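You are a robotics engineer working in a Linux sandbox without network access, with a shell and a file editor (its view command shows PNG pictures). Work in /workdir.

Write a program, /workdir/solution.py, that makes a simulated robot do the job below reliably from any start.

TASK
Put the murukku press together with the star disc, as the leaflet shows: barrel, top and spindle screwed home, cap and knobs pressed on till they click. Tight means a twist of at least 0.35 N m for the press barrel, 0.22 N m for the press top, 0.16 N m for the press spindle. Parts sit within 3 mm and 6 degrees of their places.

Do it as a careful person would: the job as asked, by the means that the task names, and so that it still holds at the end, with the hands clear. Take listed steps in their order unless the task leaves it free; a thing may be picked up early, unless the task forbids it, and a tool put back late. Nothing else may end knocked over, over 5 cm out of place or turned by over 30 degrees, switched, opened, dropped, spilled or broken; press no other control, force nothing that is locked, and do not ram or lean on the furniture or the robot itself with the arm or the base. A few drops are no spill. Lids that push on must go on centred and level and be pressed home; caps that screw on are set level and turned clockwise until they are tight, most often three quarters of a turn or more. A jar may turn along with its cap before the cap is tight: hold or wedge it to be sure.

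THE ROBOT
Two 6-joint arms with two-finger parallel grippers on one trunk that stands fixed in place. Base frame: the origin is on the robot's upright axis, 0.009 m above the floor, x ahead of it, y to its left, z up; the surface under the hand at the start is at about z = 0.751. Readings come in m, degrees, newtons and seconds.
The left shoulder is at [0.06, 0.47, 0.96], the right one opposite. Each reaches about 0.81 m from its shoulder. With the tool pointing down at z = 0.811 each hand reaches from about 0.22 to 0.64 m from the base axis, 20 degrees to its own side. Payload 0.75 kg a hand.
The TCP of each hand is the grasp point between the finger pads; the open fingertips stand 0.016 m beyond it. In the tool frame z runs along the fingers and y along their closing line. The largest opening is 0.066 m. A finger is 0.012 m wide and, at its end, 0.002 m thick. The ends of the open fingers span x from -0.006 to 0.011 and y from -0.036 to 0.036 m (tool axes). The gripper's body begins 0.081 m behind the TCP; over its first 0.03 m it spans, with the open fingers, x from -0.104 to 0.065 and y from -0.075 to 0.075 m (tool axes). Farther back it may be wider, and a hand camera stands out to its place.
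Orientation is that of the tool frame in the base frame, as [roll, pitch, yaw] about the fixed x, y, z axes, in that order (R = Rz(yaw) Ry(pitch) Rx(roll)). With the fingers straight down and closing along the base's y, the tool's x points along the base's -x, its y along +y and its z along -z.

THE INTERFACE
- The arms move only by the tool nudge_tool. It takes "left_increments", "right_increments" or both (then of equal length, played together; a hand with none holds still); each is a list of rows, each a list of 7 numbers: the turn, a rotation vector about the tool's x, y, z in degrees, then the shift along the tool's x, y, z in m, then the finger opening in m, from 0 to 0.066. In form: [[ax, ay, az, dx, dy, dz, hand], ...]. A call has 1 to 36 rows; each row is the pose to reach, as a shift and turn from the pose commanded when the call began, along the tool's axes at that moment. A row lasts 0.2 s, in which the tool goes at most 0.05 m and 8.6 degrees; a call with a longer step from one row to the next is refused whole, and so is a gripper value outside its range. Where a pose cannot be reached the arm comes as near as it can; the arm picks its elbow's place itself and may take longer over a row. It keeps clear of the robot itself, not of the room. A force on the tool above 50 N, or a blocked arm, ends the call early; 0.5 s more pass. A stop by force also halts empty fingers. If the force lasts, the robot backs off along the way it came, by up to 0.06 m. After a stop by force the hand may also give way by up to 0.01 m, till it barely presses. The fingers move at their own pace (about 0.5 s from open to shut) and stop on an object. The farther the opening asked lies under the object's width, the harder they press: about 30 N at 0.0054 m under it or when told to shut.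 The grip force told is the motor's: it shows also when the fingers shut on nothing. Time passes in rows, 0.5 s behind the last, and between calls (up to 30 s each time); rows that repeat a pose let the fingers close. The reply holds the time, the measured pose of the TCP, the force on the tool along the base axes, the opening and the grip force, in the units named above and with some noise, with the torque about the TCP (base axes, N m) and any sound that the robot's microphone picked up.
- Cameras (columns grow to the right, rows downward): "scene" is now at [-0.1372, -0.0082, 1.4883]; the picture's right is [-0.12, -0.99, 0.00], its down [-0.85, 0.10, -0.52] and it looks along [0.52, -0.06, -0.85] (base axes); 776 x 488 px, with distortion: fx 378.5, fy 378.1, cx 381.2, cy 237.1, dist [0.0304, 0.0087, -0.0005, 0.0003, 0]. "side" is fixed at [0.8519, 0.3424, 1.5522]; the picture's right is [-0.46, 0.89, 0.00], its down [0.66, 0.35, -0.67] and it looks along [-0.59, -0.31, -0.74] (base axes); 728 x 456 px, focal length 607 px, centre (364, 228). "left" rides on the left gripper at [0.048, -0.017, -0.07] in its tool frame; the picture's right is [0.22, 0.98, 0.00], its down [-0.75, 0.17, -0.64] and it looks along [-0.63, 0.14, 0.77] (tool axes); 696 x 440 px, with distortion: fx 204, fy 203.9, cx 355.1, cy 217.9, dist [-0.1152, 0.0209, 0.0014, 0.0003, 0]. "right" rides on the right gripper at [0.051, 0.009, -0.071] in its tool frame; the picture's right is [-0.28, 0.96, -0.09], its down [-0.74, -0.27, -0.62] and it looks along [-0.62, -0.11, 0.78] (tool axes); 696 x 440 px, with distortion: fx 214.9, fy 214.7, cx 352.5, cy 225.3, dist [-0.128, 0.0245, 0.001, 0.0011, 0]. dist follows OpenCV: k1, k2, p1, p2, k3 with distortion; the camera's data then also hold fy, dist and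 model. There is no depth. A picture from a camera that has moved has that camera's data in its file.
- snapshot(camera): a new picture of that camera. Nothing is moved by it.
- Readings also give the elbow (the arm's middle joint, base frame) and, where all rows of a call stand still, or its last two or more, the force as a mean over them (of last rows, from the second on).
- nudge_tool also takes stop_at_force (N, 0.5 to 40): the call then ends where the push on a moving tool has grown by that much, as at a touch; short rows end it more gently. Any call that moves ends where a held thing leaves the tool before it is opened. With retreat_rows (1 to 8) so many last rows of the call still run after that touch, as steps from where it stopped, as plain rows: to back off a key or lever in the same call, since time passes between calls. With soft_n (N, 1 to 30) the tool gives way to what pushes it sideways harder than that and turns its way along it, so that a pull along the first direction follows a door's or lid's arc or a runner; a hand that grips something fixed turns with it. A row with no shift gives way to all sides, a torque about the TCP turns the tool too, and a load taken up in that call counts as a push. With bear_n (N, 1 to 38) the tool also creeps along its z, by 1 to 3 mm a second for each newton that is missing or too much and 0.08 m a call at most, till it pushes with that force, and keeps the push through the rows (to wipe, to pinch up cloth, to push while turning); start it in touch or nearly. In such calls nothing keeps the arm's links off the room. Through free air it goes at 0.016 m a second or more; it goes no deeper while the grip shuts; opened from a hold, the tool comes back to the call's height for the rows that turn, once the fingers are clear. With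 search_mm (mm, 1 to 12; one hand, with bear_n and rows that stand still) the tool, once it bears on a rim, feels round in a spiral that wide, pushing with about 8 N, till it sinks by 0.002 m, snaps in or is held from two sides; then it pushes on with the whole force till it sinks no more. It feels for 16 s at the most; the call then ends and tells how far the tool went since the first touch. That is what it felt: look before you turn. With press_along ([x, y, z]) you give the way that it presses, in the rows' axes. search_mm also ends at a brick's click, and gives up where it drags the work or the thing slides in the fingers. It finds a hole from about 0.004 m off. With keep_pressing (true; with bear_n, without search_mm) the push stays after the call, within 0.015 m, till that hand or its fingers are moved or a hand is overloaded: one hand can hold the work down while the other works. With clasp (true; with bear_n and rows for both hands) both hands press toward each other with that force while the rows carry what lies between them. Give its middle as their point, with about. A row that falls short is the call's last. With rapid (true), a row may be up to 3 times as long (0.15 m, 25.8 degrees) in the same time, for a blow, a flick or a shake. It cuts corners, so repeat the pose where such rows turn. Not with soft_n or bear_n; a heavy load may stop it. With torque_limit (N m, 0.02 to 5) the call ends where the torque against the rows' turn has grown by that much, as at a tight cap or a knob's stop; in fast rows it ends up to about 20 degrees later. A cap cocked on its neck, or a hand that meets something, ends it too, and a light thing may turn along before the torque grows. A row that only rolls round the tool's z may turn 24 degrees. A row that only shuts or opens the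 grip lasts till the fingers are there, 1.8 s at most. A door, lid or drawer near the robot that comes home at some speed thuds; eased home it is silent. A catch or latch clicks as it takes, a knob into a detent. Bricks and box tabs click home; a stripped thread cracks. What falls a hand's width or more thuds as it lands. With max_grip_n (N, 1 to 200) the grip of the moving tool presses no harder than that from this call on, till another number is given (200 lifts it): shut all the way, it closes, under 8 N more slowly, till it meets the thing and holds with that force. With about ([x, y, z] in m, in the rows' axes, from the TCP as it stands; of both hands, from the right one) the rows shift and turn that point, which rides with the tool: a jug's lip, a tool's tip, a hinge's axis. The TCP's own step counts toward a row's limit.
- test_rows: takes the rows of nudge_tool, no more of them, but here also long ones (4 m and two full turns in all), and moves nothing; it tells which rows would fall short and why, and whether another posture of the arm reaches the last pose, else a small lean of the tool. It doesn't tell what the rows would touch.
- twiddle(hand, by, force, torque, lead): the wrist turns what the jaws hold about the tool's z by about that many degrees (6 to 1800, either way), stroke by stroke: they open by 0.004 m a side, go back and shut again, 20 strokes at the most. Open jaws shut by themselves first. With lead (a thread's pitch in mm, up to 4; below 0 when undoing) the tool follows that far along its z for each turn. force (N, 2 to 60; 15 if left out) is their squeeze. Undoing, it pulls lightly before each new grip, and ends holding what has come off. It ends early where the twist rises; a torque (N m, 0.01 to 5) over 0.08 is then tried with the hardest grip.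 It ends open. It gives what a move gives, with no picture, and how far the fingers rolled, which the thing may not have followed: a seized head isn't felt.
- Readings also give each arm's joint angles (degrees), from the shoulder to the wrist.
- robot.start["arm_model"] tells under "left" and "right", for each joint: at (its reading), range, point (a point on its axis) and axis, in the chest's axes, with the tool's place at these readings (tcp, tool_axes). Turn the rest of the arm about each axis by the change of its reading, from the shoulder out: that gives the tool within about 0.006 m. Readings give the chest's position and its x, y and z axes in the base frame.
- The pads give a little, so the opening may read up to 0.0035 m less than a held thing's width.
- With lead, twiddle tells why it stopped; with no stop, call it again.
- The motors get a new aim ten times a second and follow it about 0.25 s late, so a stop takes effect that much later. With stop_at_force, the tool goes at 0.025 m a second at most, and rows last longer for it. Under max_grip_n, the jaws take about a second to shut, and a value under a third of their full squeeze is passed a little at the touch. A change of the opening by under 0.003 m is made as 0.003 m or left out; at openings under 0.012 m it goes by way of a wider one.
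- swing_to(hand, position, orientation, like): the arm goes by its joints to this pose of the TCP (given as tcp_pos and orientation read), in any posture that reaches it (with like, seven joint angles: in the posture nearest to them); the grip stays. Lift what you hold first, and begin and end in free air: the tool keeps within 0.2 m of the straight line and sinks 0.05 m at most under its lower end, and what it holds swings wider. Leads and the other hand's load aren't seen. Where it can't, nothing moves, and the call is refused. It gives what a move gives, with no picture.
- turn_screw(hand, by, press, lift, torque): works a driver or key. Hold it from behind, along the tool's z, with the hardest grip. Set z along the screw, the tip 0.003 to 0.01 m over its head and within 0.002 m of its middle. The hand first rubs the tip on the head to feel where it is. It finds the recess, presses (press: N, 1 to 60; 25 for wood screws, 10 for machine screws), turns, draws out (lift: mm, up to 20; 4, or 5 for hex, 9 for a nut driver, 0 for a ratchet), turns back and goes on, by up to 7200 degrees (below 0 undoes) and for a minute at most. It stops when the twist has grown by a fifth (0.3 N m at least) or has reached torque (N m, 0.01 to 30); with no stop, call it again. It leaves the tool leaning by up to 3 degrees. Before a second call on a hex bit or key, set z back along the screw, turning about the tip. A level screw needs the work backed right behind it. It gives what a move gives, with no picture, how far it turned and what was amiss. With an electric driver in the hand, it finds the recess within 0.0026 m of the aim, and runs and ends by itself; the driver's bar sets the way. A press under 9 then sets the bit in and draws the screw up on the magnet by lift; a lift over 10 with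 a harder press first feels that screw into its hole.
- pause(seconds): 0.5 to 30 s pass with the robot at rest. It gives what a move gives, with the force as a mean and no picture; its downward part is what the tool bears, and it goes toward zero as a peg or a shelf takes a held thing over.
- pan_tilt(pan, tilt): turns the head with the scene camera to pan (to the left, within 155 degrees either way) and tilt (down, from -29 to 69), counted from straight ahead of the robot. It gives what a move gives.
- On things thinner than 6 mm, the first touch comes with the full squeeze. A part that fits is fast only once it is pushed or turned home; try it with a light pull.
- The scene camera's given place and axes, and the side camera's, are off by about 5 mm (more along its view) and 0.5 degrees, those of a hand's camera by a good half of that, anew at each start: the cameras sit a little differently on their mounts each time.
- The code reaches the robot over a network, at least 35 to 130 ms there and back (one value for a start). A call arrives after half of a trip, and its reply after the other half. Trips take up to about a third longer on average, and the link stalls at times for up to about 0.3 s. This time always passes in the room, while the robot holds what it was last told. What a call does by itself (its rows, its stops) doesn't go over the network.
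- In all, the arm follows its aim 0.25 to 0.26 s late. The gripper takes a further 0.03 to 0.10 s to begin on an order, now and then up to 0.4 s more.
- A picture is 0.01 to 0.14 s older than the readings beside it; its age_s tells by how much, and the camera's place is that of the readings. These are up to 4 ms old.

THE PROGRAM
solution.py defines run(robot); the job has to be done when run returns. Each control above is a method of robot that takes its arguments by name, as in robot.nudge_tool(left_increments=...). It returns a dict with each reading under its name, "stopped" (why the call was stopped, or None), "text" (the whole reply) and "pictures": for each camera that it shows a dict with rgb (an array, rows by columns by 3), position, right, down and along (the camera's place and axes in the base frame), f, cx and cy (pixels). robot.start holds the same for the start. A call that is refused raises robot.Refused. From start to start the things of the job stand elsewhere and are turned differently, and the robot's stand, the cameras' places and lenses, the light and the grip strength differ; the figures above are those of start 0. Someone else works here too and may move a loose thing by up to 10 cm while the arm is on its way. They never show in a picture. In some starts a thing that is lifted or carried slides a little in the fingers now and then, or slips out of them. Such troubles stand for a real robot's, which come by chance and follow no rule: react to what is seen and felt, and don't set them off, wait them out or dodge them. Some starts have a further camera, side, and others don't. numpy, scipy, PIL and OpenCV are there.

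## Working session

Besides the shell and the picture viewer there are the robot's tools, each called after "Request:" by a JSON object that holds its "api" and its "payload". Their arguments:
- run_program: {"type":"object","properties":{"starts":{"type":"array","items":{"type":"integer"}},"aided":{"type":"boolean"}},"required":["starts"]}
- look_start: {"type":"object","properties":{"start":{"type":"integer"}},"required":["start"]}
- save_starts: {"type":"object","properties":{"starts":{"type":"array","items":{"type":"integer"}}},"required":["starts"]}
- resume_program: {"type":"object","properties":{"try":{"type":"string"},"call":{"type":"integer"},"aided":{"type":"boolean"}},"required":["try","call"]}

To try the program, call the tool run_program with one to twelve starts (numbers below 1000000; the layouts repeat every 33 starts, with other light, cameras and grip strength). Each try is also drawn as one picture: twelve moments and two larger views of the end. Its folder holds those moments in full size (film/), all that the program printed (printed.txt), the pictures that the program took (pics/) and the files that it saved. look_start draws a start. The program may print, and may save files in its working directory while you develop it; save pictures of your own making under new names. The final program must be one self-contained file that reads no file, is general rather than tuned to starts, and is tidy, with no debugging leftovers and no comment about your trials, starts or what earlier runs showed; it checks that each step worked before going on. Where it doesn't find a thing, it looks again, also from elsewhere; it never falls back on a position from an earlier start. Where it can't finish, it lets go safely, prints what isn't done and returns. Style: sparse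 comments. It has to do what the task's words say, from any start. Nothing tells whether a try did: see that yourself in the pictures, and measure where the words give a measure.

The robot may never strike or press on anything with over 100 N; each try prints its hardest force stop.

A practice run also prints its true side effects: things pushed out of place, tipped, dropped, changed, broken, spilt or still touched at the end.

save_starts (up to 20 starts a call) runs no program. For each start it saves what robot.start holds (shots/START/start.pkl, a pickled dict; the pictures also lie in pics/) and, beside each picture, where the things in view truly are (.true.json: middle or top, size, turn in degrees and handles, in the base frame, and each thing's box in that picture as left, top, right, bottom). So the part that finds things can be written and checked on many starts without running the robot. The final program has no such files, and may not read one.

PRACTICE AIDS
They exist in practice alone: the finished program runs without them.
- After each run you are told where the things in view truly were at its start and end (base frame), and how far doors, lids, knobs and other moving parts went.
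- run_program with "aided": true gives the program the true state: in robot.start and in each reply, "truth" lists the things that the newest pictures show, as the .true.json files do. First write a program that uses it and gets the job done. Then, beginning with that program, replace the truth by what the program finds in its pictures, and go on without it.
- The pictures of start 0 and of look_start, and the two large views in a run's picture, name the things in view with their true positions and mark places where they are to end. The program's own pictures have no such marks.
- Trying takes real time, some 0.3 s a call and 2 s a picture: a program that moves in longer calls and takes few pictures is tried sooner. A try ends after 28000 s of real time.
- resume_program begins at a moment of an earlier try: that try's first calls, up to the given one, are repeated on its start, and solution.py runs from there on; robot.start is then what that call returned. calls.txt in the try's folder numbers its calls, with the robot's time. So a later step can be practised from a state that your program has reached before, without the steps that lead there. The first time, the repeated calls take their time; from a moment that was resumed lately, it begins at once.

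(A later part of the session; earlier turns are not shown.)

```bash
cd /workdir && wc -l src/*.py && cat src/60_grasp.py src/65_postures.py
```

```text
   196 src/10_geom.py
    24 src/15_hand.py
   145 src/20_view.py
   216 src/25_shapes.py
    25 src/26_parts.py
   168 src/30_calib.py
   186 src/40_arm.py
   130 src/45_bench.py
    55 src/50_survey.py
   240 src/55_find.py
   190 src/60_grasp.py
   135 src/65_postures.py
   416 src/70_fitting.py
    13 src/80_run.py
  2139 total


# ---------------------------------------------------------------- picking up and setting down

PAD = np.array([3, 0, 16]) * MM
LEANS = np.arange(-170, 181, 10) * DEG
# Where a part is gripped: height and width there, how far the fingertips reach past that point (mm), a penalty, and
# how far that point lies off the part's axis.
Hold = namedtuple('Hold', 'height width bite penalty x', defaults=[0, 0])
HOLDS = {'disc': [Hold(1.2, 47.5, 3.5), Hold(1.2, 47.5, 0, 3), Hold(1.2, 47.5, -1, 6)],
         'barrel': [Hold(48, 50, 9), Hold(62, 50, 7, 1), Hold(28, 50, 7, 1)],
         'piston': [Hold(65, 20, 6), Hold(46, 14, 4, 3), Hold(4.5, 42.4, 3, 3)],
         'top': [Hold(27, 26, 4), Hold(8, 57.6, 5, 2)],
         'spindle': [Hold(55, 22, 4), Hold(36, 10.8, 3, 2)],
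         'handle': [Hold(7.5, 21.8, 3), Hold(8.5, 21.8, 2, 1), Hold(4, 21.8, 3, 2)],
         'cap': [Hold(7, 17.6, 3), Hold(7, 17.6, 1.5, 1), Hold(3.5, 17.6, 2, 2)],
         'knob': [Hold(20.5, 22.8, 5), Hold(20.5, 22.8, 2.5, 1)]}
# These only serve to take a part to a better place.
MAKESHIFT_HOLDS = {'spindle': [Hold(24, 10.8, 3, 2), Hold(13, 10.8, 3, 3), Hold(68, 10.5, 3, 3)],
                   'handle': [Hold(18, 6.8, 3, 3, PIN), Hold(18, 6.8, 3, 3, -PIN), Hold(4.3, 13.6, 2, 3, 22),
                              Hold(4.3, 13.6, 2, 3, -22)]}
BEST_LEAN = {'disc': 5 * DEG, 'piston': 10 * DEG, 'top': 25 * DEG, 'handle': 20 * DEG, 'cap': 25 * DEG}
Grasp = namedtuple('Grasp', 'cost thing arm hold tool opening', defaults=[np.inf] + 5 * [None])


def grasps(thing, hold, leans, spins):
    """Tool poses (leans, spins) at a part. The lean is between the fingers and the part's axis."""
    r = about(2, spins) @ about(1, -np.asarray(leans, float))[:, None] @ DOWN
    return thing.at @ pose((hold.x * X + hold.height * Z) * MM * thing.scale - r @ (PAD - hold.bite * MM * Z), r)


def opening_for(thing, hold, spare):
    return min((hold.width * thing.scale + spare) * MM, WIDE)


def grasp_costs(bench, arm, tools, opening, rises, **options):
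    roll = tools[..., 2, 1]
    sane = (axis_of(tools)[..., 2] < 0.2) & (abs(roll) < 0.55)
    costs = np.full(sane.shape, np.inf)
    costs[sane] = bench.cost(arm, tools[sane], opening, rises, **options) + 8 * roll[sane] ** 2
    return costs


def plan_grasp(bench, thing, onward, skip=(), more_holds=()):
    """The best grasp; onward(arm, hold) tells for each lean what it costs to go on with it."""
    best = Grasp()
    for hold in (*HOLDS[thing.kind], *more_holds):
        across_bar = thing.kind == 'handle' and abs(hold.x) < PIN
        tools = grasps(thing, hold, LEANS, np.arange(0, 360, 180 if across_bar else 15) * DEG)
        for arm in bench.bot.arms:
            for spare, penalty in ((14, 0), (9, 0.5), (5, 1.5)):
                rest = onward(arm, hold) + hold.penalty + penalty
                some = rest < best.cost
                if some.any():
                    opening = opening_for(thing, hold, spare)
                    costs = grasp_costs(bench, arm, tools[some], opening, (0, 0.012, 0.028, 0.045), thing=thing, skip=skip)
                    costs += rest[some, None]
                    if costs.min() < best.cost:
                        best = Grasp(costs.min(), thing, arm, hold, tools[some].reshape(-1, 4, 4)[costs.argmin()], opening)
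    return best


def likeliest(guesses, views, shift, tilt, others):
    """The guess that the views bear out best once it is fitted, and how well; the first, unturned, wins a near tie."""
    scores, fits = zip(*(scan([guess], views, shift, tilt * (k > 0), others) for k, guess in enumerate(guesses[:1] + guesses)))
    best = np.argmax(scores * np.interp(np.arange(len(fits)), [0, 1, 2], [1.09, 1.04, 1]))
    note('   likeliest', best, scores[0], scores[best], scores[-1], (fits[best][0].middle - guesses[0].middle) / MM)
    return fits[best][0], scores[best]


def pick_up(bench, grasp):
    """The part in the tool's frame; None if it lay otherwise than was thought, so that another grasp is needed."""
    _, thing, arm, hold, tool, opening = grasp
    bench.park(arm.other)
    arm.grip(opening + 0.01)
    bench.go(arm, arm.solve(shifted(tool, 0.045 * Z), arm.solve(tool)[4]))
    others, views, seen = [t for t in bench.solids if t is not thing], [], thing
    tilt = 0 if thing.kind != 'handle' and np.sin(thing.tilt) < 0.02 else np.array([1.5, 1.5, 5]) * DEG
    for rise in (0.022, 0.005):
        views.append(arm.look())
        guesses = [seen] + [seen.flipped()] * (thing.kind in ('barrel', 'spindle', 'knob'))
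        seen, score = likeliest(guesses, views, np.array([4, 4, 0.3]) * MM, tilt, others)
        bench.loose = [t for t in bench.loose if t in others] + [seen] * int(score > 0.17)
        if score <= 0.17 or norm(seen.middle - thing.middle) > 4 * MM or axis_of(seen.at) @ axis_of(thing.at) < 0.98:
            arm.move(shifted(tool, 0.045 * Z))
            return None
        target = seen.at @ inverse(thing.at) @ tool
        arm.asked = opening
        arm.move(shifted(target, rise * Z))
    arm.settle(target, pos(target), 5, across=0.7 * MM, up=0.7 * MM)
    note('   at', step_between(target, arm.at)[:3] / MM)
    held = seen.moved(inverse(arm.at) @ seen.at)
    gripped = held.point(hold.height, hold.x)
    squared = turn(np.cross(axis_of(held.at), unit(axis_of(held.at) * [1, 0, 1])))
    held = held.moved(shifted(turned(held.at, squared, gripped), -gripped * Y))
    misfit = arm.grip(0) - opening_for(thing, hold, -1)
    note('   grip', misfit / MM)
    if abs(misfit) > 3 * MM:
        arm.grip(opening)
        arm.move(shifted(target, 0.045 * Z))
        return None
    bench.loose.remove(seen)
    arm.load, arm.hold = held, hold
    arm.move(shifted(target, 0.045 * Z), 0.007)
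    return held


def place_for(bench, arm, at, rises, arc=0):
    """The tool pose that puts the load at this pose, turned about its own axis as suits the arm best."""
    tools = at @ pose(r=about(2, np.arange(0, 360, 7.5) * DEG)) @ inverse(arm.load.at)
    costs = with_arc(grasp_costs(bench, arm, tools, opening_for(arm.load, arm.hold, 8), rises), arc // 7.5)
    if not np.isfinite(costs.min()):
        raise Trouble('it is held so that it cannot be put in place')
    return tools[costs.argmin()]


def with_arc(costs, steps):
    """Costs over a full turn of spins, raised where the hand can't go on clockwise for so many steps."""
    return costs + sum(np.minimum(np.roll(costs, k + 1, -1), 4) for k in range(int(steps))) / max(steps, 1)


def free_spots(bench, thing, margin=8 * MM):
    """Level places where the thing has room, the best first."""
    spots = apply(bench.front, grid(np.arange(0.045, 0.27, 0.015), np.arange(-0.42, 0.42, 0.015), [0]))
    rim = spots[:, None] + (thing.extent + 4 * MM) * about(2, np.arange(12) * 30 * DEG)[..., 0]
    raised = np.any([board.distance(rim * [1, 1, 0] + board.middle * Z) < 0 for board in bench.boards], 0)
    spots[:, 2] = bench.level + 8 * MM * bench.scale * raised[:, 0]
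    spots = spots[raised.all(1) | ~raised.any(1)]
    room = np.min([norm((spots - t.middle)[:, :2]) - norm((t.skin() - t.middle)[:, :2]).max()
                   for t in bench.solids if t is not thing]
                  + [(spots - pos(bench.card)) @ axis_of(bench.card), 0.02 - bench.astray(spots),
                     (spots - pos(bench.front)) @ rot(bench.front)[:, 0]], 0) - thing.extent
    merit = np.minimum(room, 0.035) - 0.06 * norm(spots - pos(bench.press[0].at))
    chosen = []
    for k in np.argsort(-merit):
        if room[k] > margin and all(norm(spots[k] - spot) > 0.07 for spot in chosen):
            chosen.append(spots[k])
    return chosen


def ways_to_rest(thing, spot):
    tilts = [0] if thing.kind == 'handle' else [84] if thing.kind == 'spindle' else LOOKS[thing.kind][1][:2]
    return [t.moved(shifted(t.at, spot)) for t in resting(thing.kind, thing.scale, tilts, 45 * DEG)]


def set_down(bench, arm, rest):
    tool = place_for(bench, arm, shifted(rest.at, MM * Z), (0, 0.02, 0.04))
    bench.park(arm.other)
    bench.go(arm, arm.solve(shifted(tool, 0.04 * Z), arm.solve(tool)[4]), arm.load)
    arm.move(shifted(tool, 0.006 * Z))
    arm.move(shifted(tool, -0.002 * Z), 0.002)
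    if arm.holding:
        bench.loose.append(arm.load.moved(shifted(tool, -MM * Z) @ arm.load.at))
    arm.grip(arm.opening + 0.009)
    arm.load = None
    arm.move(shifted(tool, 0.04 * Z), 0.006)


def put_aside(bench, arm):
    """Sets the load down wherever that can be done, if need be close to other things or from a little way up."""
    for lift, margin in product(np.array([0, 4, 9, 25]) * MM, (8 * MM, -arm.load.extent / 2)):
        for spot in free_spots(bench, arm.load, margin):
            for rest in ways_to_rest(arm.load, spot + lift * Z):
                if bench.distance(rest.skin() + 6 * MM * Z).min() > 4 * MM:
                    try:
                        place_for(bench, arm, shifted(rest.at, MM * Z), (0, 0.02, 0.04))
                    except Trouble:
                        continue
                    return set_down(bench, arm, rest)
    raise Trouble('there is no room to set it down')


def plan_shift(bench, thing, onward):
    """A grasp and a place to rest the thing, from where it can be taken as it has to be."""
    best, spins = (np.inf, None, None), np.arange(0, 360, 15) * DEG
    for spot in free_spots(bench, thing)[:10]:
        for rest in ways_to_rest(thing, spot):
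            @cache
            def lowering(arm, hold, rest=rest):
                return grasp_costs(bench, arm, grasps(rest, hold, LEANS, spins), opening_for(thing, hold, 9),
                                   (0, 0.02, 0.045), skip=[thing]).min(1)

            first = plan_grasp(bench, thing, lowering, more_holds=MAKESHIFT_HOLDS.get(thing.kind, ()))
            if first.cost < best[0]:
                total = first.cost + plan_grasp(bench, rest, onward, [thing]).cost
                if total < best[0]:
                    best = total, first, rest
        if best[0] < 12:
            break
    return best


# ---------------------------------------------------------------- postures at the press

STRIDE = 7.5


def watch(bench, arm, point):
    """Takes the hand's camera to a clear view of the point, across the other camera's. Tells if there is one."""
    heading, slope, roll, aside, far = grid(np.arange(0, 360, 15) * DEG, np.array([10, 22, 34, 48]) * DEG,
                                            np.arange(-180, 180, 30) * DEG, np.array([15, 35, 55]) * DEG,
                                            [0.13, 0.155, 0.185, 0.23]).T
    sight = about(2, heading) @ about(1, slope)
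    r = sight @ about(0, roll) @ about(1, 90 * DEG + aside)
    eyes = point - far[:, None] * sight[..., 0]
    tools = pose(eyes - r @ pos(arm.eye.pose), r)
    q = arm.solve(tools)
    alike = np.cos(heading - heading_of(point - pos(arm.other.at @ arm.other.eye.pose))) ** 2
    shown = arm.eye.shows(apply(inverse(tools), point + grid(*[[-0.022, 0, 0.022]] * 3))).mean(1)
    cost = 25 * far + 2 * abs(slope - 22 * DEG) + 3 * alike - 5 * shown + 0.15 * norm(q - arm.q)
    usable = np.flatnonzero(arm.slack(q) > 2 * DEG)
    balls, radii = arm.other.balls(arm.other.q[None], WIDE)
    arm.grip(WIDE)
    for some in np.array_split(usable[np.argsort(cost[usable])], len(usable) // 150 + 1):
        for k in some[bench.gaps(arm, q[some], WIDE).min(1) > 0.014]:
            line = np.linspace(point, eyes[k], 20)[4:]
            if (norm(line[:, None] - balls[0]) > radii).all() and bench.distance(line, bench.press).min() > 0:
                try:
                    bench.route(arm, q[k], leeway=2 * MM)
                except Trouble:
                    continue
                bench.go(arm, q[k])
                note('   watch', arm.name, far[k], slope[k] / DEG, roll[k] / DEG, aside[k] / DEG, alike[k], shown[k])
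                return True
    return False


def sight_press(bench, views, others):
    """Finds the press anew. Returns the views, each moved so that it agrees with the press's upper parts."""
    group = [thing for thing in bench.press if thing.kind not in ('disc', 'piston', 'cap', 'knob')][-3:]
    turning = 3 * DEG * Z * (group[-1].kind == 'handle')
    fits = [fit_together(group, views, np.array([3, 3, 0]) * MM, turning, (2, 2, 1), others)]
    scores = [group_agreement(fits[0], views, others)]
    for spread, enough in ((3, 0.42), (7, 0.3), (14, 0.25)):
        if max(scores) < enough:
            fits.append(scan(group, views, spread * MM * (X + Y), turning * spread / 2, others)[1])
            scores.append(group_agreement(fits[-1], views, others) - 1.5 * norm(fits[-1][-1].middle - group[-1].middle))
    found, bench.lost = fits[np.argmax(scores)], max(scores) < 0.13
    if bench.lost:
        raise Trouble('the press is not where it was')
    bench.press = [t.moved(found[-1].at @ inverse(group[-1].at) @ t.at) for t in bench.press]
    shifts = [fit_together(found[-2:], [v], MM, 0, (1.5, 1, 1), others)[-1].middle - found[-1].middle for v in views]
    note('   press', scores[0], max(scores), len(scores), (found[-1].middle - group[-1].middle)[:2] / MM, norm(np.array(shifts)) / MM)
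    return [view.relative(pose(shift)) for view, shift in zip(views, shifts)]


def plan_strokes(bench, part, ledge, opening):
    """The arm that can turn the part best with its fingertips just over a ledge, and the tool poses of its clockwise
    stroke, from the part's foot."""
    best = (-np.inf,)
    for arm in bench.bot.arms:
        for lean in np.arange(0, 61, 6) * DEG:
            tools = grasps(part.moved(pose(pos(part.at))), Hold(ledge, 0, 3), [lean], -np.arange(0, 360, STRIDE) * DEG)[0]
            tools = shifted(tools, (part.point(ledge + 3.5)[2] - apply(tools[0], FINGER[0])[:, 2].min()) * Z)
            q, costs = arm.solve(tools, 1), bench.cost(arm, tools, opening, (0, 0.012), wrist=1)
            good = np.isfinite(costs) & (arm.slack(q) > 3 * DEG) & (abs(q - np.roll(q, 1, 0)).max(1) < 24 * DEG)
            runs, count = ndimage.label(np.tile(good, 2))
            if count:
                run = np.flatnonzero(runs == np.bincount(runs)[1:].argmax() + 1) % len(good)
                merit = 3 * min(len(run) * STRIDE, 60) + len(run) * STRIDE - 1.5 * lean / DEG
                if merit > best[0] and len(run) > 4:
                    best = merit, arm, shifted(tools[run], -pos(part.at)), lean
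    if len(best) == 1:
        raise Trouble('no hand can turn it')
    note('  strokes', best[1].name, len(best[2]) * 7.5, best[3] / DEG)
    return best[1:3]


def plan_touch(bench, paths):
    """An arm and the tool poses, all turned alike, that lead its shut fingertips along one of these paths."""
    lean, yaw = grid(np.arange(0, 51, 10), np.arange(-90, 91, 30)).T * DEG
    best = (np.inf,)
    for arm in bench.bot.arms:
        for path in paths:
            r = about(2, heading_of(path[0] - arm.shoulder)) @ about(1, -lean) @ about(2, yaw) @ DOWN
            tools = pose(path[:, None] - r @ PAD, r)
            costs = 4 * lean + abs(yaw) + np.max([bench.cost(arm, t, 0, (0.004, 0.025)) for t in tools[::9]], 0)
            if costs.min() < best[0]:
                best = costs.min(), arm, tools[:, costs.argmin()]
    if len(best) == 1:
        raise Trouble('no fingertip can reach it')
    return best[1:]


def plan_pinch(bench, point):
    """An arm and a level tool pose with one fingertip over this point and the other under it."""
    heading, roll = grid(np.arange(0, 360, 10), [-90, 90]).T * DEG
    r = about(2, heading) @ about(1, 90 * DEG) @ about(2, roll)
    tools = pose(point - r @ (PAD - 1.5 * MM * Z), r)
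    costs = np.array([sum(bench.cost(arm, tools @ pose(-back * Z), WIDE, [0], wrist=arm.solve(tools)[:, 4])
                          for back in (0, 0.015, 0.035)) for arm in bench.bot.arms])
    if not np.isfinite(costs.min()):
        raise Trouble('no hand can squeeze it on')
    side, k = np.unravel_index(costs.argmin(), costs.shape)
    return bench.bot.arms[side], tools[k]


def come_down(bench, arm, tool, opening, rise=0.02, wrist=None):
    bench.park(arm.other)
    arm.grip(opening)
    bench.go(arm, arm.solve(shifted(tool, rise * Z), arm.solve(tool, wrist)[4]))


def draw_back(arm, opening, far=0.024):
    """Lets go and lifts the hand, or backs it out if one finger lies under the other."""
    arm.grip(opening)
    arm.load = None
    path = arm.line_to(shifted(arm.at, far * (Z if abs(arm.at[2, 1]) < 0.9 else -axis_of(arm.at))), 0.006)
    arm.follow(path, 1)
    arm.swing(path[-1])


def free_hands(bench):
    """Lifts the hands off whatever they touch, sets a load down and parks them."""
    for arm in sorted(bench.bot.arms, key=lambda arm: arm.asked == 0):
        near = bench.gaps(arm, arm.q[None], arm.opening, arm.load).min() < 0.012
        if arm.load and arm.holding:
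            arm.follow(arm.line_to(shifted(arm.at, near * (0.015 + arm.load.height) * Z), 0.006))
            arm.anchor()
            bench.park(arm.other)
            put_aside(bench, arm)
        else:
            draw_back(arm, arm.opening + 0.01 * arm.holding, 0.04 * near)
    for arm in sorted(bench.bot.arms, key=lambda arm: -bench.distance(pos(arm.at)[None])[0]):
        bench.park(arm)
```

```bash
cd /workdir && cat src/70_fitting.py src/80_run.py
```

```text
# ---------------------------------------------------------------- fitting a part

# The part that each goes on, and the heights on it (mm) where its foot enters, is let go and ends.
Seat = namedtuple('Seat', 'under entry rest home')
SEATS = {'disc': Seat('stand', 76, 82, 64.6), 'barrel': Seat('stand', 76, 72.8, 66.3), 'piston': Seat('barrel', 75, 25, 0),
         'top': Seat('barrel', 75, 69.2, 63.3), 'spindle': Seat('top', 34.3, 29.6, 9.9),
         'handle': Seat('spindle', 81, 70.6, 61), 'cap': Seat('spindle', 81, 75.3, 74.8), 'knob': Seat('handle', 24, 9, 8.5)}
# A thread's pitch, the height over which the part is gripped and its width there (mm), the twist when tight (N m), and
# how hard and in what steps the hand bears down (N): the fingertips find a ledge on all but the spindle.
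Thread = namedtuple('Thread', 'pitch ledge width tight push ramp')
THREADS = {'barrel': Thread(2, 17, 50, 0.35, 34, 4.2), 'top': Thread(2, 16, 26, 0.22, 34, 4.2),
           'spindle': Thread(4.9, 49.5, 22, 0.16, 12, 0.65)}


class Fitting:
    """One part's way from the table to its place on the press."""

    def __init__(self, bench, kind):
        self.bench, self.bot, self.kind, self.seat = bench, bench.bot, kind, SEATS[kind]
        self.arm, self.part, self.twist, self.x, self.misses, self.rounds = None, None, 0, 0, 0, 0
        self.arc = 75 * (kind == 'spindle')
        self.rises = np.linspace(0, max(self.seat.entry - self.seat.rest, 0) + 24, 3) * MM
        self.onward = cache(self.onward)
        if kind == 'knob':
            away_from = next((t.middle for t in bench.press if t.kind == 'knob'), 0 * X)
            self.x = max((PIN, -PIN), key=lambda x: norm(bench.part('handle').point(0, x) - away_from))

    def spot(self, height):
        return self.bench.part(self.seat.under).point(height, self.x)

    def offset(self, part):
        """How far the part's foot is off the axis, and how high, in mm."""
        off = (pos(part.at) - self.spot(0)) / MM / self.bench.scale
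        return norm(off[:2]), off[2]

    @property
    def carried(self):
        if not self.arm.holding:
            raise Trouble('it slipped out of the fingers')
        return self.arm.load.moved(self.arm.at @ self.arm.load.at)

    def onward(self, arm, hold):
        there = Thing(self.kind, pose(self.spot(self.seat.rest)), self.bench.scale)
        costs = grasp_costs(self.bench, arm, grasps(there, hold, LEANS, np.arange(0, 360, 15) * DEG),
                            opening_for(there, hold, 8), self.rises)
        return with_arc(costs, self.arc // 15).min(1) + 1.3 * abs(LEANS - BEST_LEAN.get(self.kind, 40 * DEG))

    def fetch(self):
        bench = self.bench
        for _ in range(8):
            for arm in self.bot.arms:
                bench.park(arm)
            if self.misses < 2 and not any(t.kind == self.kind for t in bench.loose):
                search(bench)
            things = [t for t in bench.loose if t.kind == self.kind]
            if not things:
                self.misses += 1
                raise Trouble('it is not to be seen')
            grasp, rest = min((plan_grasp(bench, t, self.onward) for t in things), key=lambda g: g.cost), None
            if grasp.cost > 18:
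                cost, first, place = min((plan_shift(bench, t, self.onward) for t in things), key=lambda plan: plan[0])
                if cost + 6 < grasp.cost:
                    grasp, rest = first, place
            if not grasp.arm:
                bench.loose, self.misses = [t for t in bench.loose if t not in things], self.misses + 1
                raise Trouble('no hand can take hold of it')
            note('  grasp', grasp.cost, grasp.arm.name, grasp.hold[:3], np.arccos(-axis_of(grasp.tool) @ axis_of(grasp.thing.at)) / DEG, bool(rest))
            self.arm = grasp.arm
            if pick_up(bench, grasp):
                if not rest:
                    return
                set_down(bench, self.arm, rest)
        raise Trouble('it could not be picked up')

    def views(self, others):
        views = [arm.look() for arm in self.bot.arms if norm(pos(arm.at) - self.spot(self.seat.entry)) < 0.22]
        if not views:
            raise Trouble('no camera gets a view of the press')
        return sight_press(self.bench, views, others)

    def sight_load(self, widely=False):
        """Finds anew how the load sits in the fingers, as seen against its seat."""
        arm, load = self.arm, self.arm.load
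        views = [view.relative(arm.at) for view in self.views([self.carried])]
        press = [thing.moved(inverse(arm.at) @ thing.at) for thing in self.bench.press]
        slips = np.array([0, -11, 11, -23, 23, -36, 36] if widely else [0]) * DEG
        guesses = [load.moved(turned(load.at, about(1, slip), load.point(arm.hold.height))) for slip in slips]
        load, score = likeliest(guesses, views, 2.5 * MM, np.array([1.5, 2.5, 1.5]) * (1 + widely) * DEG, press)
        if score < 0.16:
            raise Trouble('it is not seen in the fingers')
        arm.load = load
        note('  load', self.bot.robot.n, (pos(self.carried.at) - self.spot(self.seat.entry)) / MM, self.carried.tilt / DEG)

    def aimed(self, height):
        """The tool pose, near the present one, that holds the load upright at this height over its seat."""
        r = uprighting(axis_of(self.carried.at)) @ rot(self.arm.at)
        return pose(self.spot(height) - r @ pos(self.arm.load.at), r)

    def offer(self):
        """Brings the load over its seat, with the other hand looking on."""
        bench, arm = self.bench, self.arm
        for _ in range(3):
            bench.park(arm.other)
            tool = place_for(bench, arm, pose(self.spot(self.seat.rest)), self.rises, self.arc)
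            bench.go(arm, arm.solve(shifted(tool, self.rises[-1] * Z), arm.solve(tool)[4]), arm.load)
            arm.plans = list(self.first_stroke(tool))
            bench.placed = [self.carried, arm.load.moved(tool @ arm.load.at)]
            watch(bench, arm.other, self.spot(self.seat.entry + 8))
            bench.placed = []
            self.sight_load(widely=True)
            if self.carried.tilt < 7 * DEG:
                return
        raise Trouble('it keeps slipping in the fingers')

    def lowest(self):
        """How low the load may be taken; the disc and the piston go as far as the fingers can follow."""
        if self.kind not in ('disc', 'piston'):
            return self.seat.rest - 2.5
        heights = np.arange(self.seat.rest + 5, self.seat.home, -0.5)
        fingers = apply(np.array([self.aimed(h) for h in heights]), hand_balls(self.arm.opening + 6 * MM)[:, :3])
        room = self.bench.part(self.seat.under).distance(fingers).min(1)
        return heights[np.minimum.accumulate(room) > 2.5 * MM].min(initial=heights[0])

    def lower(self, aside):
        """Lets the load down into its seat. Tells if it went in."""
        arm, entry, lowest = self.arm, self.seat.entry, self.lowest()
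        hover = max(entry + 2.8, lowest)
        arm.move(self.aimed(hover + 4), 0.006)
        self.sight_load()
        ok = arm.settle(shifted(self.aimed(hover), aside), self.spot(hover), 10, up=1.4 * MM)
        note('  settled', ok, (pos(self.carried.at) - self.spot(entry)) / MM)
        if self.kind == 'disc':
            return self.offset(self.carried)[0] < 0.9
        bias, stalls, height = arm.bias, 0, self.offset(self.carried)[1]
        while stalls < 6 and height > lowest + 1.5:
            goal = max(height - (2.5 if height > entry - 4 else 6), lowest)
            arm.creep(shifted(self.aimed(goal), aside), self.spot(goal))
            height, before = self.offset(self.carried)[1], height
            stalls = 0 if before - height > 0.5 else stalls + (1 if height > entry + 1.2 else 3)
            note('    down', (pos(self.carried.at) - self.spot(entry)) / MM, arm.force[2])
        arm.bias = bias
        self.sight_load()
        return self.seated()

    def seated(self):
        """Tells if the load is in its seat. The spindle's thread may catch at its very tip."""
        (off, height), (_, entry, rest, _) = self.offset(self.carried), self.seat
        highest = entry + 1.5 if self.kind == 'spindle' else rest + min(2.2, 0.55 * (entry - rest))
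        return height < highest and off < 1.8 + 0.3 * max(entry - height - 2.5, 0)

    def first_stroke(self, tool):
        """The postures of a clockwise turn from this tool pose, as far as the arm gets."""
        path = self.arm.solve(turned(tool, about(2, -np.arange(0, self.arc + 1, STRIDE) * DEG), self.spot(0)), self.arm.q[4])
        good = (self.arm.slack(path) > 0) & (abs(np.diff(path, axis=0, prepend=path[:1])).max(1) < 30 * DEG)
        good &= self.bench.gaps(self.arm, path, self.arm.opening + 0.01).min(1) > 2 * MM
        return path[:max(np.cumprod(good).sum(), 1)]

    def insert(self):
        arm = self.arm
        self.offer()
        self.bot.heard = ''
        for reach, heading in [(0, 0), (0, 0), (0.8, 0), (0.8, 120), (0.8, 240), (1.3, 60), (1.3, 180), (1.3, 300)]:
            if self.lower(reach * MM * about(2, heading * DEG)[:, 0]):
                break
        else:
            raise Trouble('it does not go in')
        if self.arc:
            arm.follow(self.first_stroke(self.aimed(self.offset(self.carried)[1] - 4)))
        if self.kind == 'cap':
            self.push(24)
        self.part, self.bench.placed = self.carried, [self.carried]
        draw_back(arm, arm.opening + (0.006 if self.kind == 'piston' else 0.011))
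        self.inspect()

    def inspect(self):
        """Finds how the part sits on the press."""
        (_, entry, rest, home), height = self.seat, self.offset(self.part)[1]
        heights = [np.clip(height, home, entry)] if self.kind in THREADS else sorted({home, min(rest, entry), height})
        upright = uprighting(axis_of(self.part.at)) @ rot(self.part.at)
        guesses = [self.part.moved(pose(self.spot(height), upright)) for height in heights]
        views = self.views(guesses[:1])
        guesses = [self.part.moved(pose(self.spot(height), about(2, yaw * DEG) @ upright))
                   for height, yaw in grid(heights, range(0, 180 if self.kind == 'handle' else 1, 12))]
        part, score = likeliest(guesses, views, np.array([0.7, 0.7, 3]) * MM, np.array([1.5, 1.5, 4]) * DEG, self.bench.press)
        note('  INSPECT', self.bot.robot.n, self.offset(part)[0], self.offset(part)[1] - self.seat.home, part.tilt / DEG, score)
        if score < (0.25 if self.kind in ('barrel', 'top') else 0.16):
            raise Trouble('it is not seen on the press')
        self.part, self.bench.placed = part, [part]

    @property
    def home(self):
        off, height = self.offset(self.part)
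        return off < 2.2 and -4 < height - self.seat.home < 2.2 and self.part.tilt < 5 * DEG

    def push(self, most):
        """Presses down ever harder till it clicks; off the axis, a little inward and clockwise, so the press stays put."""
        arm = self.arm
        aim, q, start = arm.aim, arm.q, pos(arm.at)
        inward = (self.bench.press[0].middle - self.spot(0)) * [1, 1, 0] / (PIN * MM)
        way = 0.2 * inward + 0.1 * np.cross(Z, inward) + 0.12 * unit((start - arm.shoulder) * [1, 1, 0]) - Z
        for asked in [*np.arange(3, 0.65 * most, 4), most]:
            drift = (pos(arm.at) - start) * [1, 1, 0]
            note('    push', asked, (pos(arm.at) - start) / MM, arm.force[2], self.bot.heard)
            if 'snap' in self.bot.heard or norm(drift) > 5 * MM:
                break
            if arm.send([aim + arm.bending(q, np.r_[asked * way - 0.8 * drift / MM, 0, 0, 0])] * 3):
                break
        arm.follow([q])

    def clear(self):
        """Parks both arms, the one farther from the press first."""
        for arm in sorted(self.bot.arms, key=lambda arm: arm is self.arm):
            self.bench.park(arm)

    def look_again(self):
        watch(self.bench, self.arm.other, self.spot(self.seat.entry))
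        self.inspect()

    def screw(self):
        """Turns the part, stroke by stroke, down its thread. Returns the twist that it took in the end."""
        bench, (pitch, ledge, width, tight, *_), home = self.bench, THREADS[self.kind], self.seat.home
        width, height = width * MM * bench.scale, self.offset(self.part)[1]
        opening, rise = min(width + 0.014, WIDE), self.part.height - ledge * MM + 0.01
        self.clear()
        arm, stroke = self.arm, _ = plan_strokes(bench, self.part, ledge, opening)
        # The twist is read true only with the wrist in the plane of the arm.
        aside = np.cross(axis_of(stroke), unit(self.spot(0) - arm.shoulder))[:, 2]
        probe = np.argmin(abs(aside[1:-1]) - 1e-4 * np.arange(len(stroke) - 2))
        lead, counted, limit, best, tries, snug = pitch * STRIDE / 360, height, tight + 0.05, 0, 0, False
        for number in range(60):
            to_go = int((min(height, counted + 1) - home) / lead)
            ending = snug or to_go < probe + 8
            last = probe if ending else min(len(stroke) - 1, to_go)
            first = last if snug else max(last - max(to_go, 10), 0)
            start = shifted(stroke[first], self.spot(height))
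            if number:
                back = np.linspace(done, first, abs(done - first) + 1).round().astype(int)
                arm.track(arm.solve(shifted(stroke[back], self.spot(height + 4)), 1), 0)
            else:
                come_down(bench, arm, start, opening, rise, 1)
            arm.move(start)
            arm.settle(start, pos(start), 3, across=0.6 * MM, up=MM)
            if abs(arm.grip(0) - width + MM) > 3 * MM:
                raise Trouble('the fingers did not close on it')
            sunk = lead * np.arange(last - first + 1)
            path = arm.solve(shifted(stroke[first:last + 1], self.spot(height) - sunk[:, None] * MM * Z), 1)
            stopped = not snug and arm.follow(path, 2, 4, torque_limit=limit)
            reached = norm(path - arm.q).argmin()
            height, counted, done = height - sunk[reached], min(counted, height) - 0.7 * sunk[reached], first + reached
            note('  stroke', self.bot.robot.n, height + sunk[reached] - home, reached, last - first, step_between(arm.tool(path[reached]), arm.at)[:3] / MM, arm.twist(self.spot(0)), arm.opening / MM, stopped and self.bot.reply['stopped'][:30])
            due = snug or ending and not stopped and (min(height, counted + 1) < home - 0.3 or arm.twist(self.spot(0)) > 0.13)
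            twist = self.tighten(tight + 0.17) if due else 0
            best, tries = max(best, twist), tries + (twist > min(tight - 0.03, 0.2))
            if twist > tight + 0.17 - 0.04 * tries or tries > 3 or counted < home - 1 - 1.5 * pitch:
                break
            snug, limit = stopped and height < home + 1.5, limit + 0.07 * stopped
            arm.grip(opening)
            arm.anchor()
            part = self.part.moved(pose(self.spot(max(height, home))))
            views = self.views([part])
            part = part.moved(pose(self.spot(max(height, home))))
            self.part = part.fitted(views, np.array([0.1, 0.1, 2]) * MM, others=bench.press)
            height = np.clip(self.offset(self.part)[1], home, self.seat.entry)
        draw_back(arm, opening, rise)
        self.part = self.part.moved(pose(self.spot(max(height, home))))
        bench.placed = [self.part]
        note('  TIGHT', twist)
        return best

    def tighten(self, wanted):
        """Twists the gripped part, bearing down harder while the stand turns along. Returns the twist that it took."""
        *_, most, ramp = THREADS[self.kind]
        arm, foot, start, twists, push = self.arm, self.spot(0), self.arm.at, [0, 0], most / 3
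        ahead = arm.relaxed() - arm.q
        for step in range(16):
            tool = turned(start, about(2, -1.25 * step * DEG), foot)
            drift = pos(arm.at) - pos(tool)
            q = arm.solve(shifted(tool, max(drift[2], -6 * MM) * Z), 1)
            force = -push * Z - 0.5 * drift * [1, 1, 0] / MM
            if arm.send([q + ahead + arm.bending(q, np.r_[force, 0, 0, 0])] * 4):
                break
            twists.append(arm.twist(foot))
            note('    twist', step, arm.twist(foot), push, arm.force, (step_between(start, arm.at) / np.r_[[MM] * 3, [DEG] * 3])[[0, 1, 2, 5]])
            if min(twists[-2:]) > wanted or step > 3 and max(twists[-3:]) < 0.12:
                break
            push = min(push + min(ramp * (twists[-1] < twists[-2] + 0.1), 0.6 * (38 - norm(arm.force))), most)
        arm.send([arm.q + ahead] * 2)
        self.bench.press = [t.moved(shifted(t.at, drift * [1, 1, 0])) for t in self.bench.press]
        return sorted(twists)[-2]

    def drop_handle(self):
        """Pushes the bar round with a fingertip, so that the handle drops once it matches the hexagon."""
        angles = heading_of(rot(self.part.at)[:, 0]) + np.linspace(50, -50, 46) * DEG
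        self.clear()
        self.bench.placed = []
        paths = [self.spot(self.seat.rest + 3.5) + 0.026 * self.bench.scale * about(2, angles + end)[..., 0] for end in (0, np.pi)]
        arm, tools = self.arm, _ = plan_touch(self.bench, paths)
        self.bench.placed = [self.part]
        come_down(self.bench, arm, tools[0], 0)
        arm.move(tools[0], 0.005)
        arm.settle(tools[0], pos(tools[0]), 3, across=MM, up=0.7 * MM)
        arm.follow(arm.solve(tools, arm.q[4]))
        draw_back(arm, 0)
        arm.grip(WIDE)
        self.look_again()

    def press_on(self, most):
        """Presses on the part's top with shut fingertips."""
        self.clear()
        arm, (tool,) = self.arm, _ = plan_touch(self.bench, [apply(self.part.at, self.part.height * Z[None])])
        come_down(self.bench, arm, tool, 0)
        arm.move(shifted(tool, 0.004 * Z), 0.005)
        arm.settle(shifted(tool, 0.003 * Z), pos(tool), 4, across=0.6 * MM)
        arm.move(shifted(tool, -0.002 * Z), 0.002)
        self.push(most)
        draw_back(arm, 0)
        arm.grip(WIDE)
        self.look_again()

    def pinch(self):
        """Squeezes the knob onto the bar between the fingers; a push from above would lever the cap off."""
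        self.clear()
        arm, tool = self.arm, _ = plan_pinch(self.bench, (self.spot(0) + self.part.point(31)) / 2)
        arm.grip(WIDE)
        self.bench.go(arm, arm.solve(tool @ pose(-0.035 * Z), arm.solve(tool)[4]))
        arm.move(tool)
        arm.settle(tool, pos(tool), 3, across=0.8 * MM, up=MM)
        arm.grip(0)
        arm.send([arm.aim] * 4)
        note('  pinch', arm.name, step_between(tool, arm.at)[:3] / MM, arm.opening / MM / self.bench.scale, self.bot.heard)
        draw_back(arm, WIDE, 0.035)
        self.look_again()

    def fasten(self):
        self.rounds += 1
        if self.kind in THREADS:
            if not self.home or self.twist < THREADS[self.kind].tight:
                self.twist = self.screw()
                self.look_again()
            if self.twist < THREADS[self.kind].tight:
                if self.rounds < 2 or not self.home:
                    raise Trouble('it is not tight')
                self.bench.doubts.append(f'The {self.kind} is home, but was not felt to be tight.')
        elif self.kind == 'handle' and not self.home:
            self.drop_handle()
        elif self.kind in ('cap', 'knob') and 'snap' not in self.bot.heard:
            if self.kind == 'knob' and self.rounds % 3:
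                self.pinch()
            else:
                self.press_on(min(38 + 6 * self.rounds, 60) if self.kind == 'cap' else 44)
            if 'snap' not in self.bot.heard:
                raise Trouble('it did not click')
        elif not self.home:
            self.press_on(6)
        if not self.home:
            raise Trouble('it does not sit in its place')

    def lodged(self):
        if self.offset(self.carried)[0] < 3:
            with suppress(Trouble):
                self.sight_load(widely=True)
                return self.carried.tilt < 6 * DEG and self.seated()
        return False

    def recover(self):
        """Frees the hands and finds out where the part has got to."""
        bench, arm = self.bench, self.arm
        if arm and arm.load and (not arm.holding or self.lodged()):
            part, arm.load = arm.load.moved(arm.at @ arm.load.at), None
            self.part = part if self.offset(part)[0] < 30 else None
        free_hands(bench)
        if bench.lost:
            search(bench)
        if self.part:
            bench.placed = [self.part.moved(pose(self.spot(min(self.offset(self.part)[1], self.seat.entry)), rot(self.part.at)))]
            for arm in self.bot.arms:
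                watch(bench, arm, self.spot(self.seat.entry))
            try:
                self.inspect()
            except Trouble:
                self.part = self.part if bench.lost or self.twist else None
            self.clear()
        if bench.lost:
            raise Trouble('the press is not to be seen')
        if self.part and (self.part.tilt > 6 * DEG or self.offset(self.part)[0] > 3) and self.kind != 'disc':
            bench.loose.append(self.part)
            self.part = None
        bench.placed = [self.part] if self.part else []

    def carry_out(self):
        for attempt in range(7):
            try:
                if attempt:
                    self.recover()
                if not self.part:
                    self.fetch()
                    self.insert()
                self.fasten()
                break
            except Trouble as trouble:
                print(f'{self.kind}: {trouble}')
                note('TROUBLE', self.bot.robot.n, trouble)
        else:
            raise Trouble(f'the {self.kind} could not be fitted')
        yaw = heading_of(rot(self.part.at)[:, 0])
        height = (self.offset(self.part)[1] + self.seat.home) / 2
        self.bench.press.append(self.part.moved(pose(self.spot(height), about(2, yaw))))
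        self.bench.placed = []
        self.clear()
        if self.kind == 'knob' and 'pop' in self.bot.heard:
            cap = Fitting(self.bench, 'cap')
            cap.part, self.bot.heard = self.bench.part('cap'), ''
            self.bench.press.remove(cap.part)
            cap.carry_out()


def run(robot):
    bench = Bench(Bot(robot))
    try:
        survey(bench)
        for kind in STEPS:
            Fitting(bench, kind).carry_out()
        print('The press is put together.', *bench.doubts)
    except Trouble as trouble:
        print(f'Stopped: {trouble}. Not done:', ', '.join(STEPS[max(len(bench.press) - 1, 0):]))
        with suppress(Trouble):
            free_hands(bench)
```

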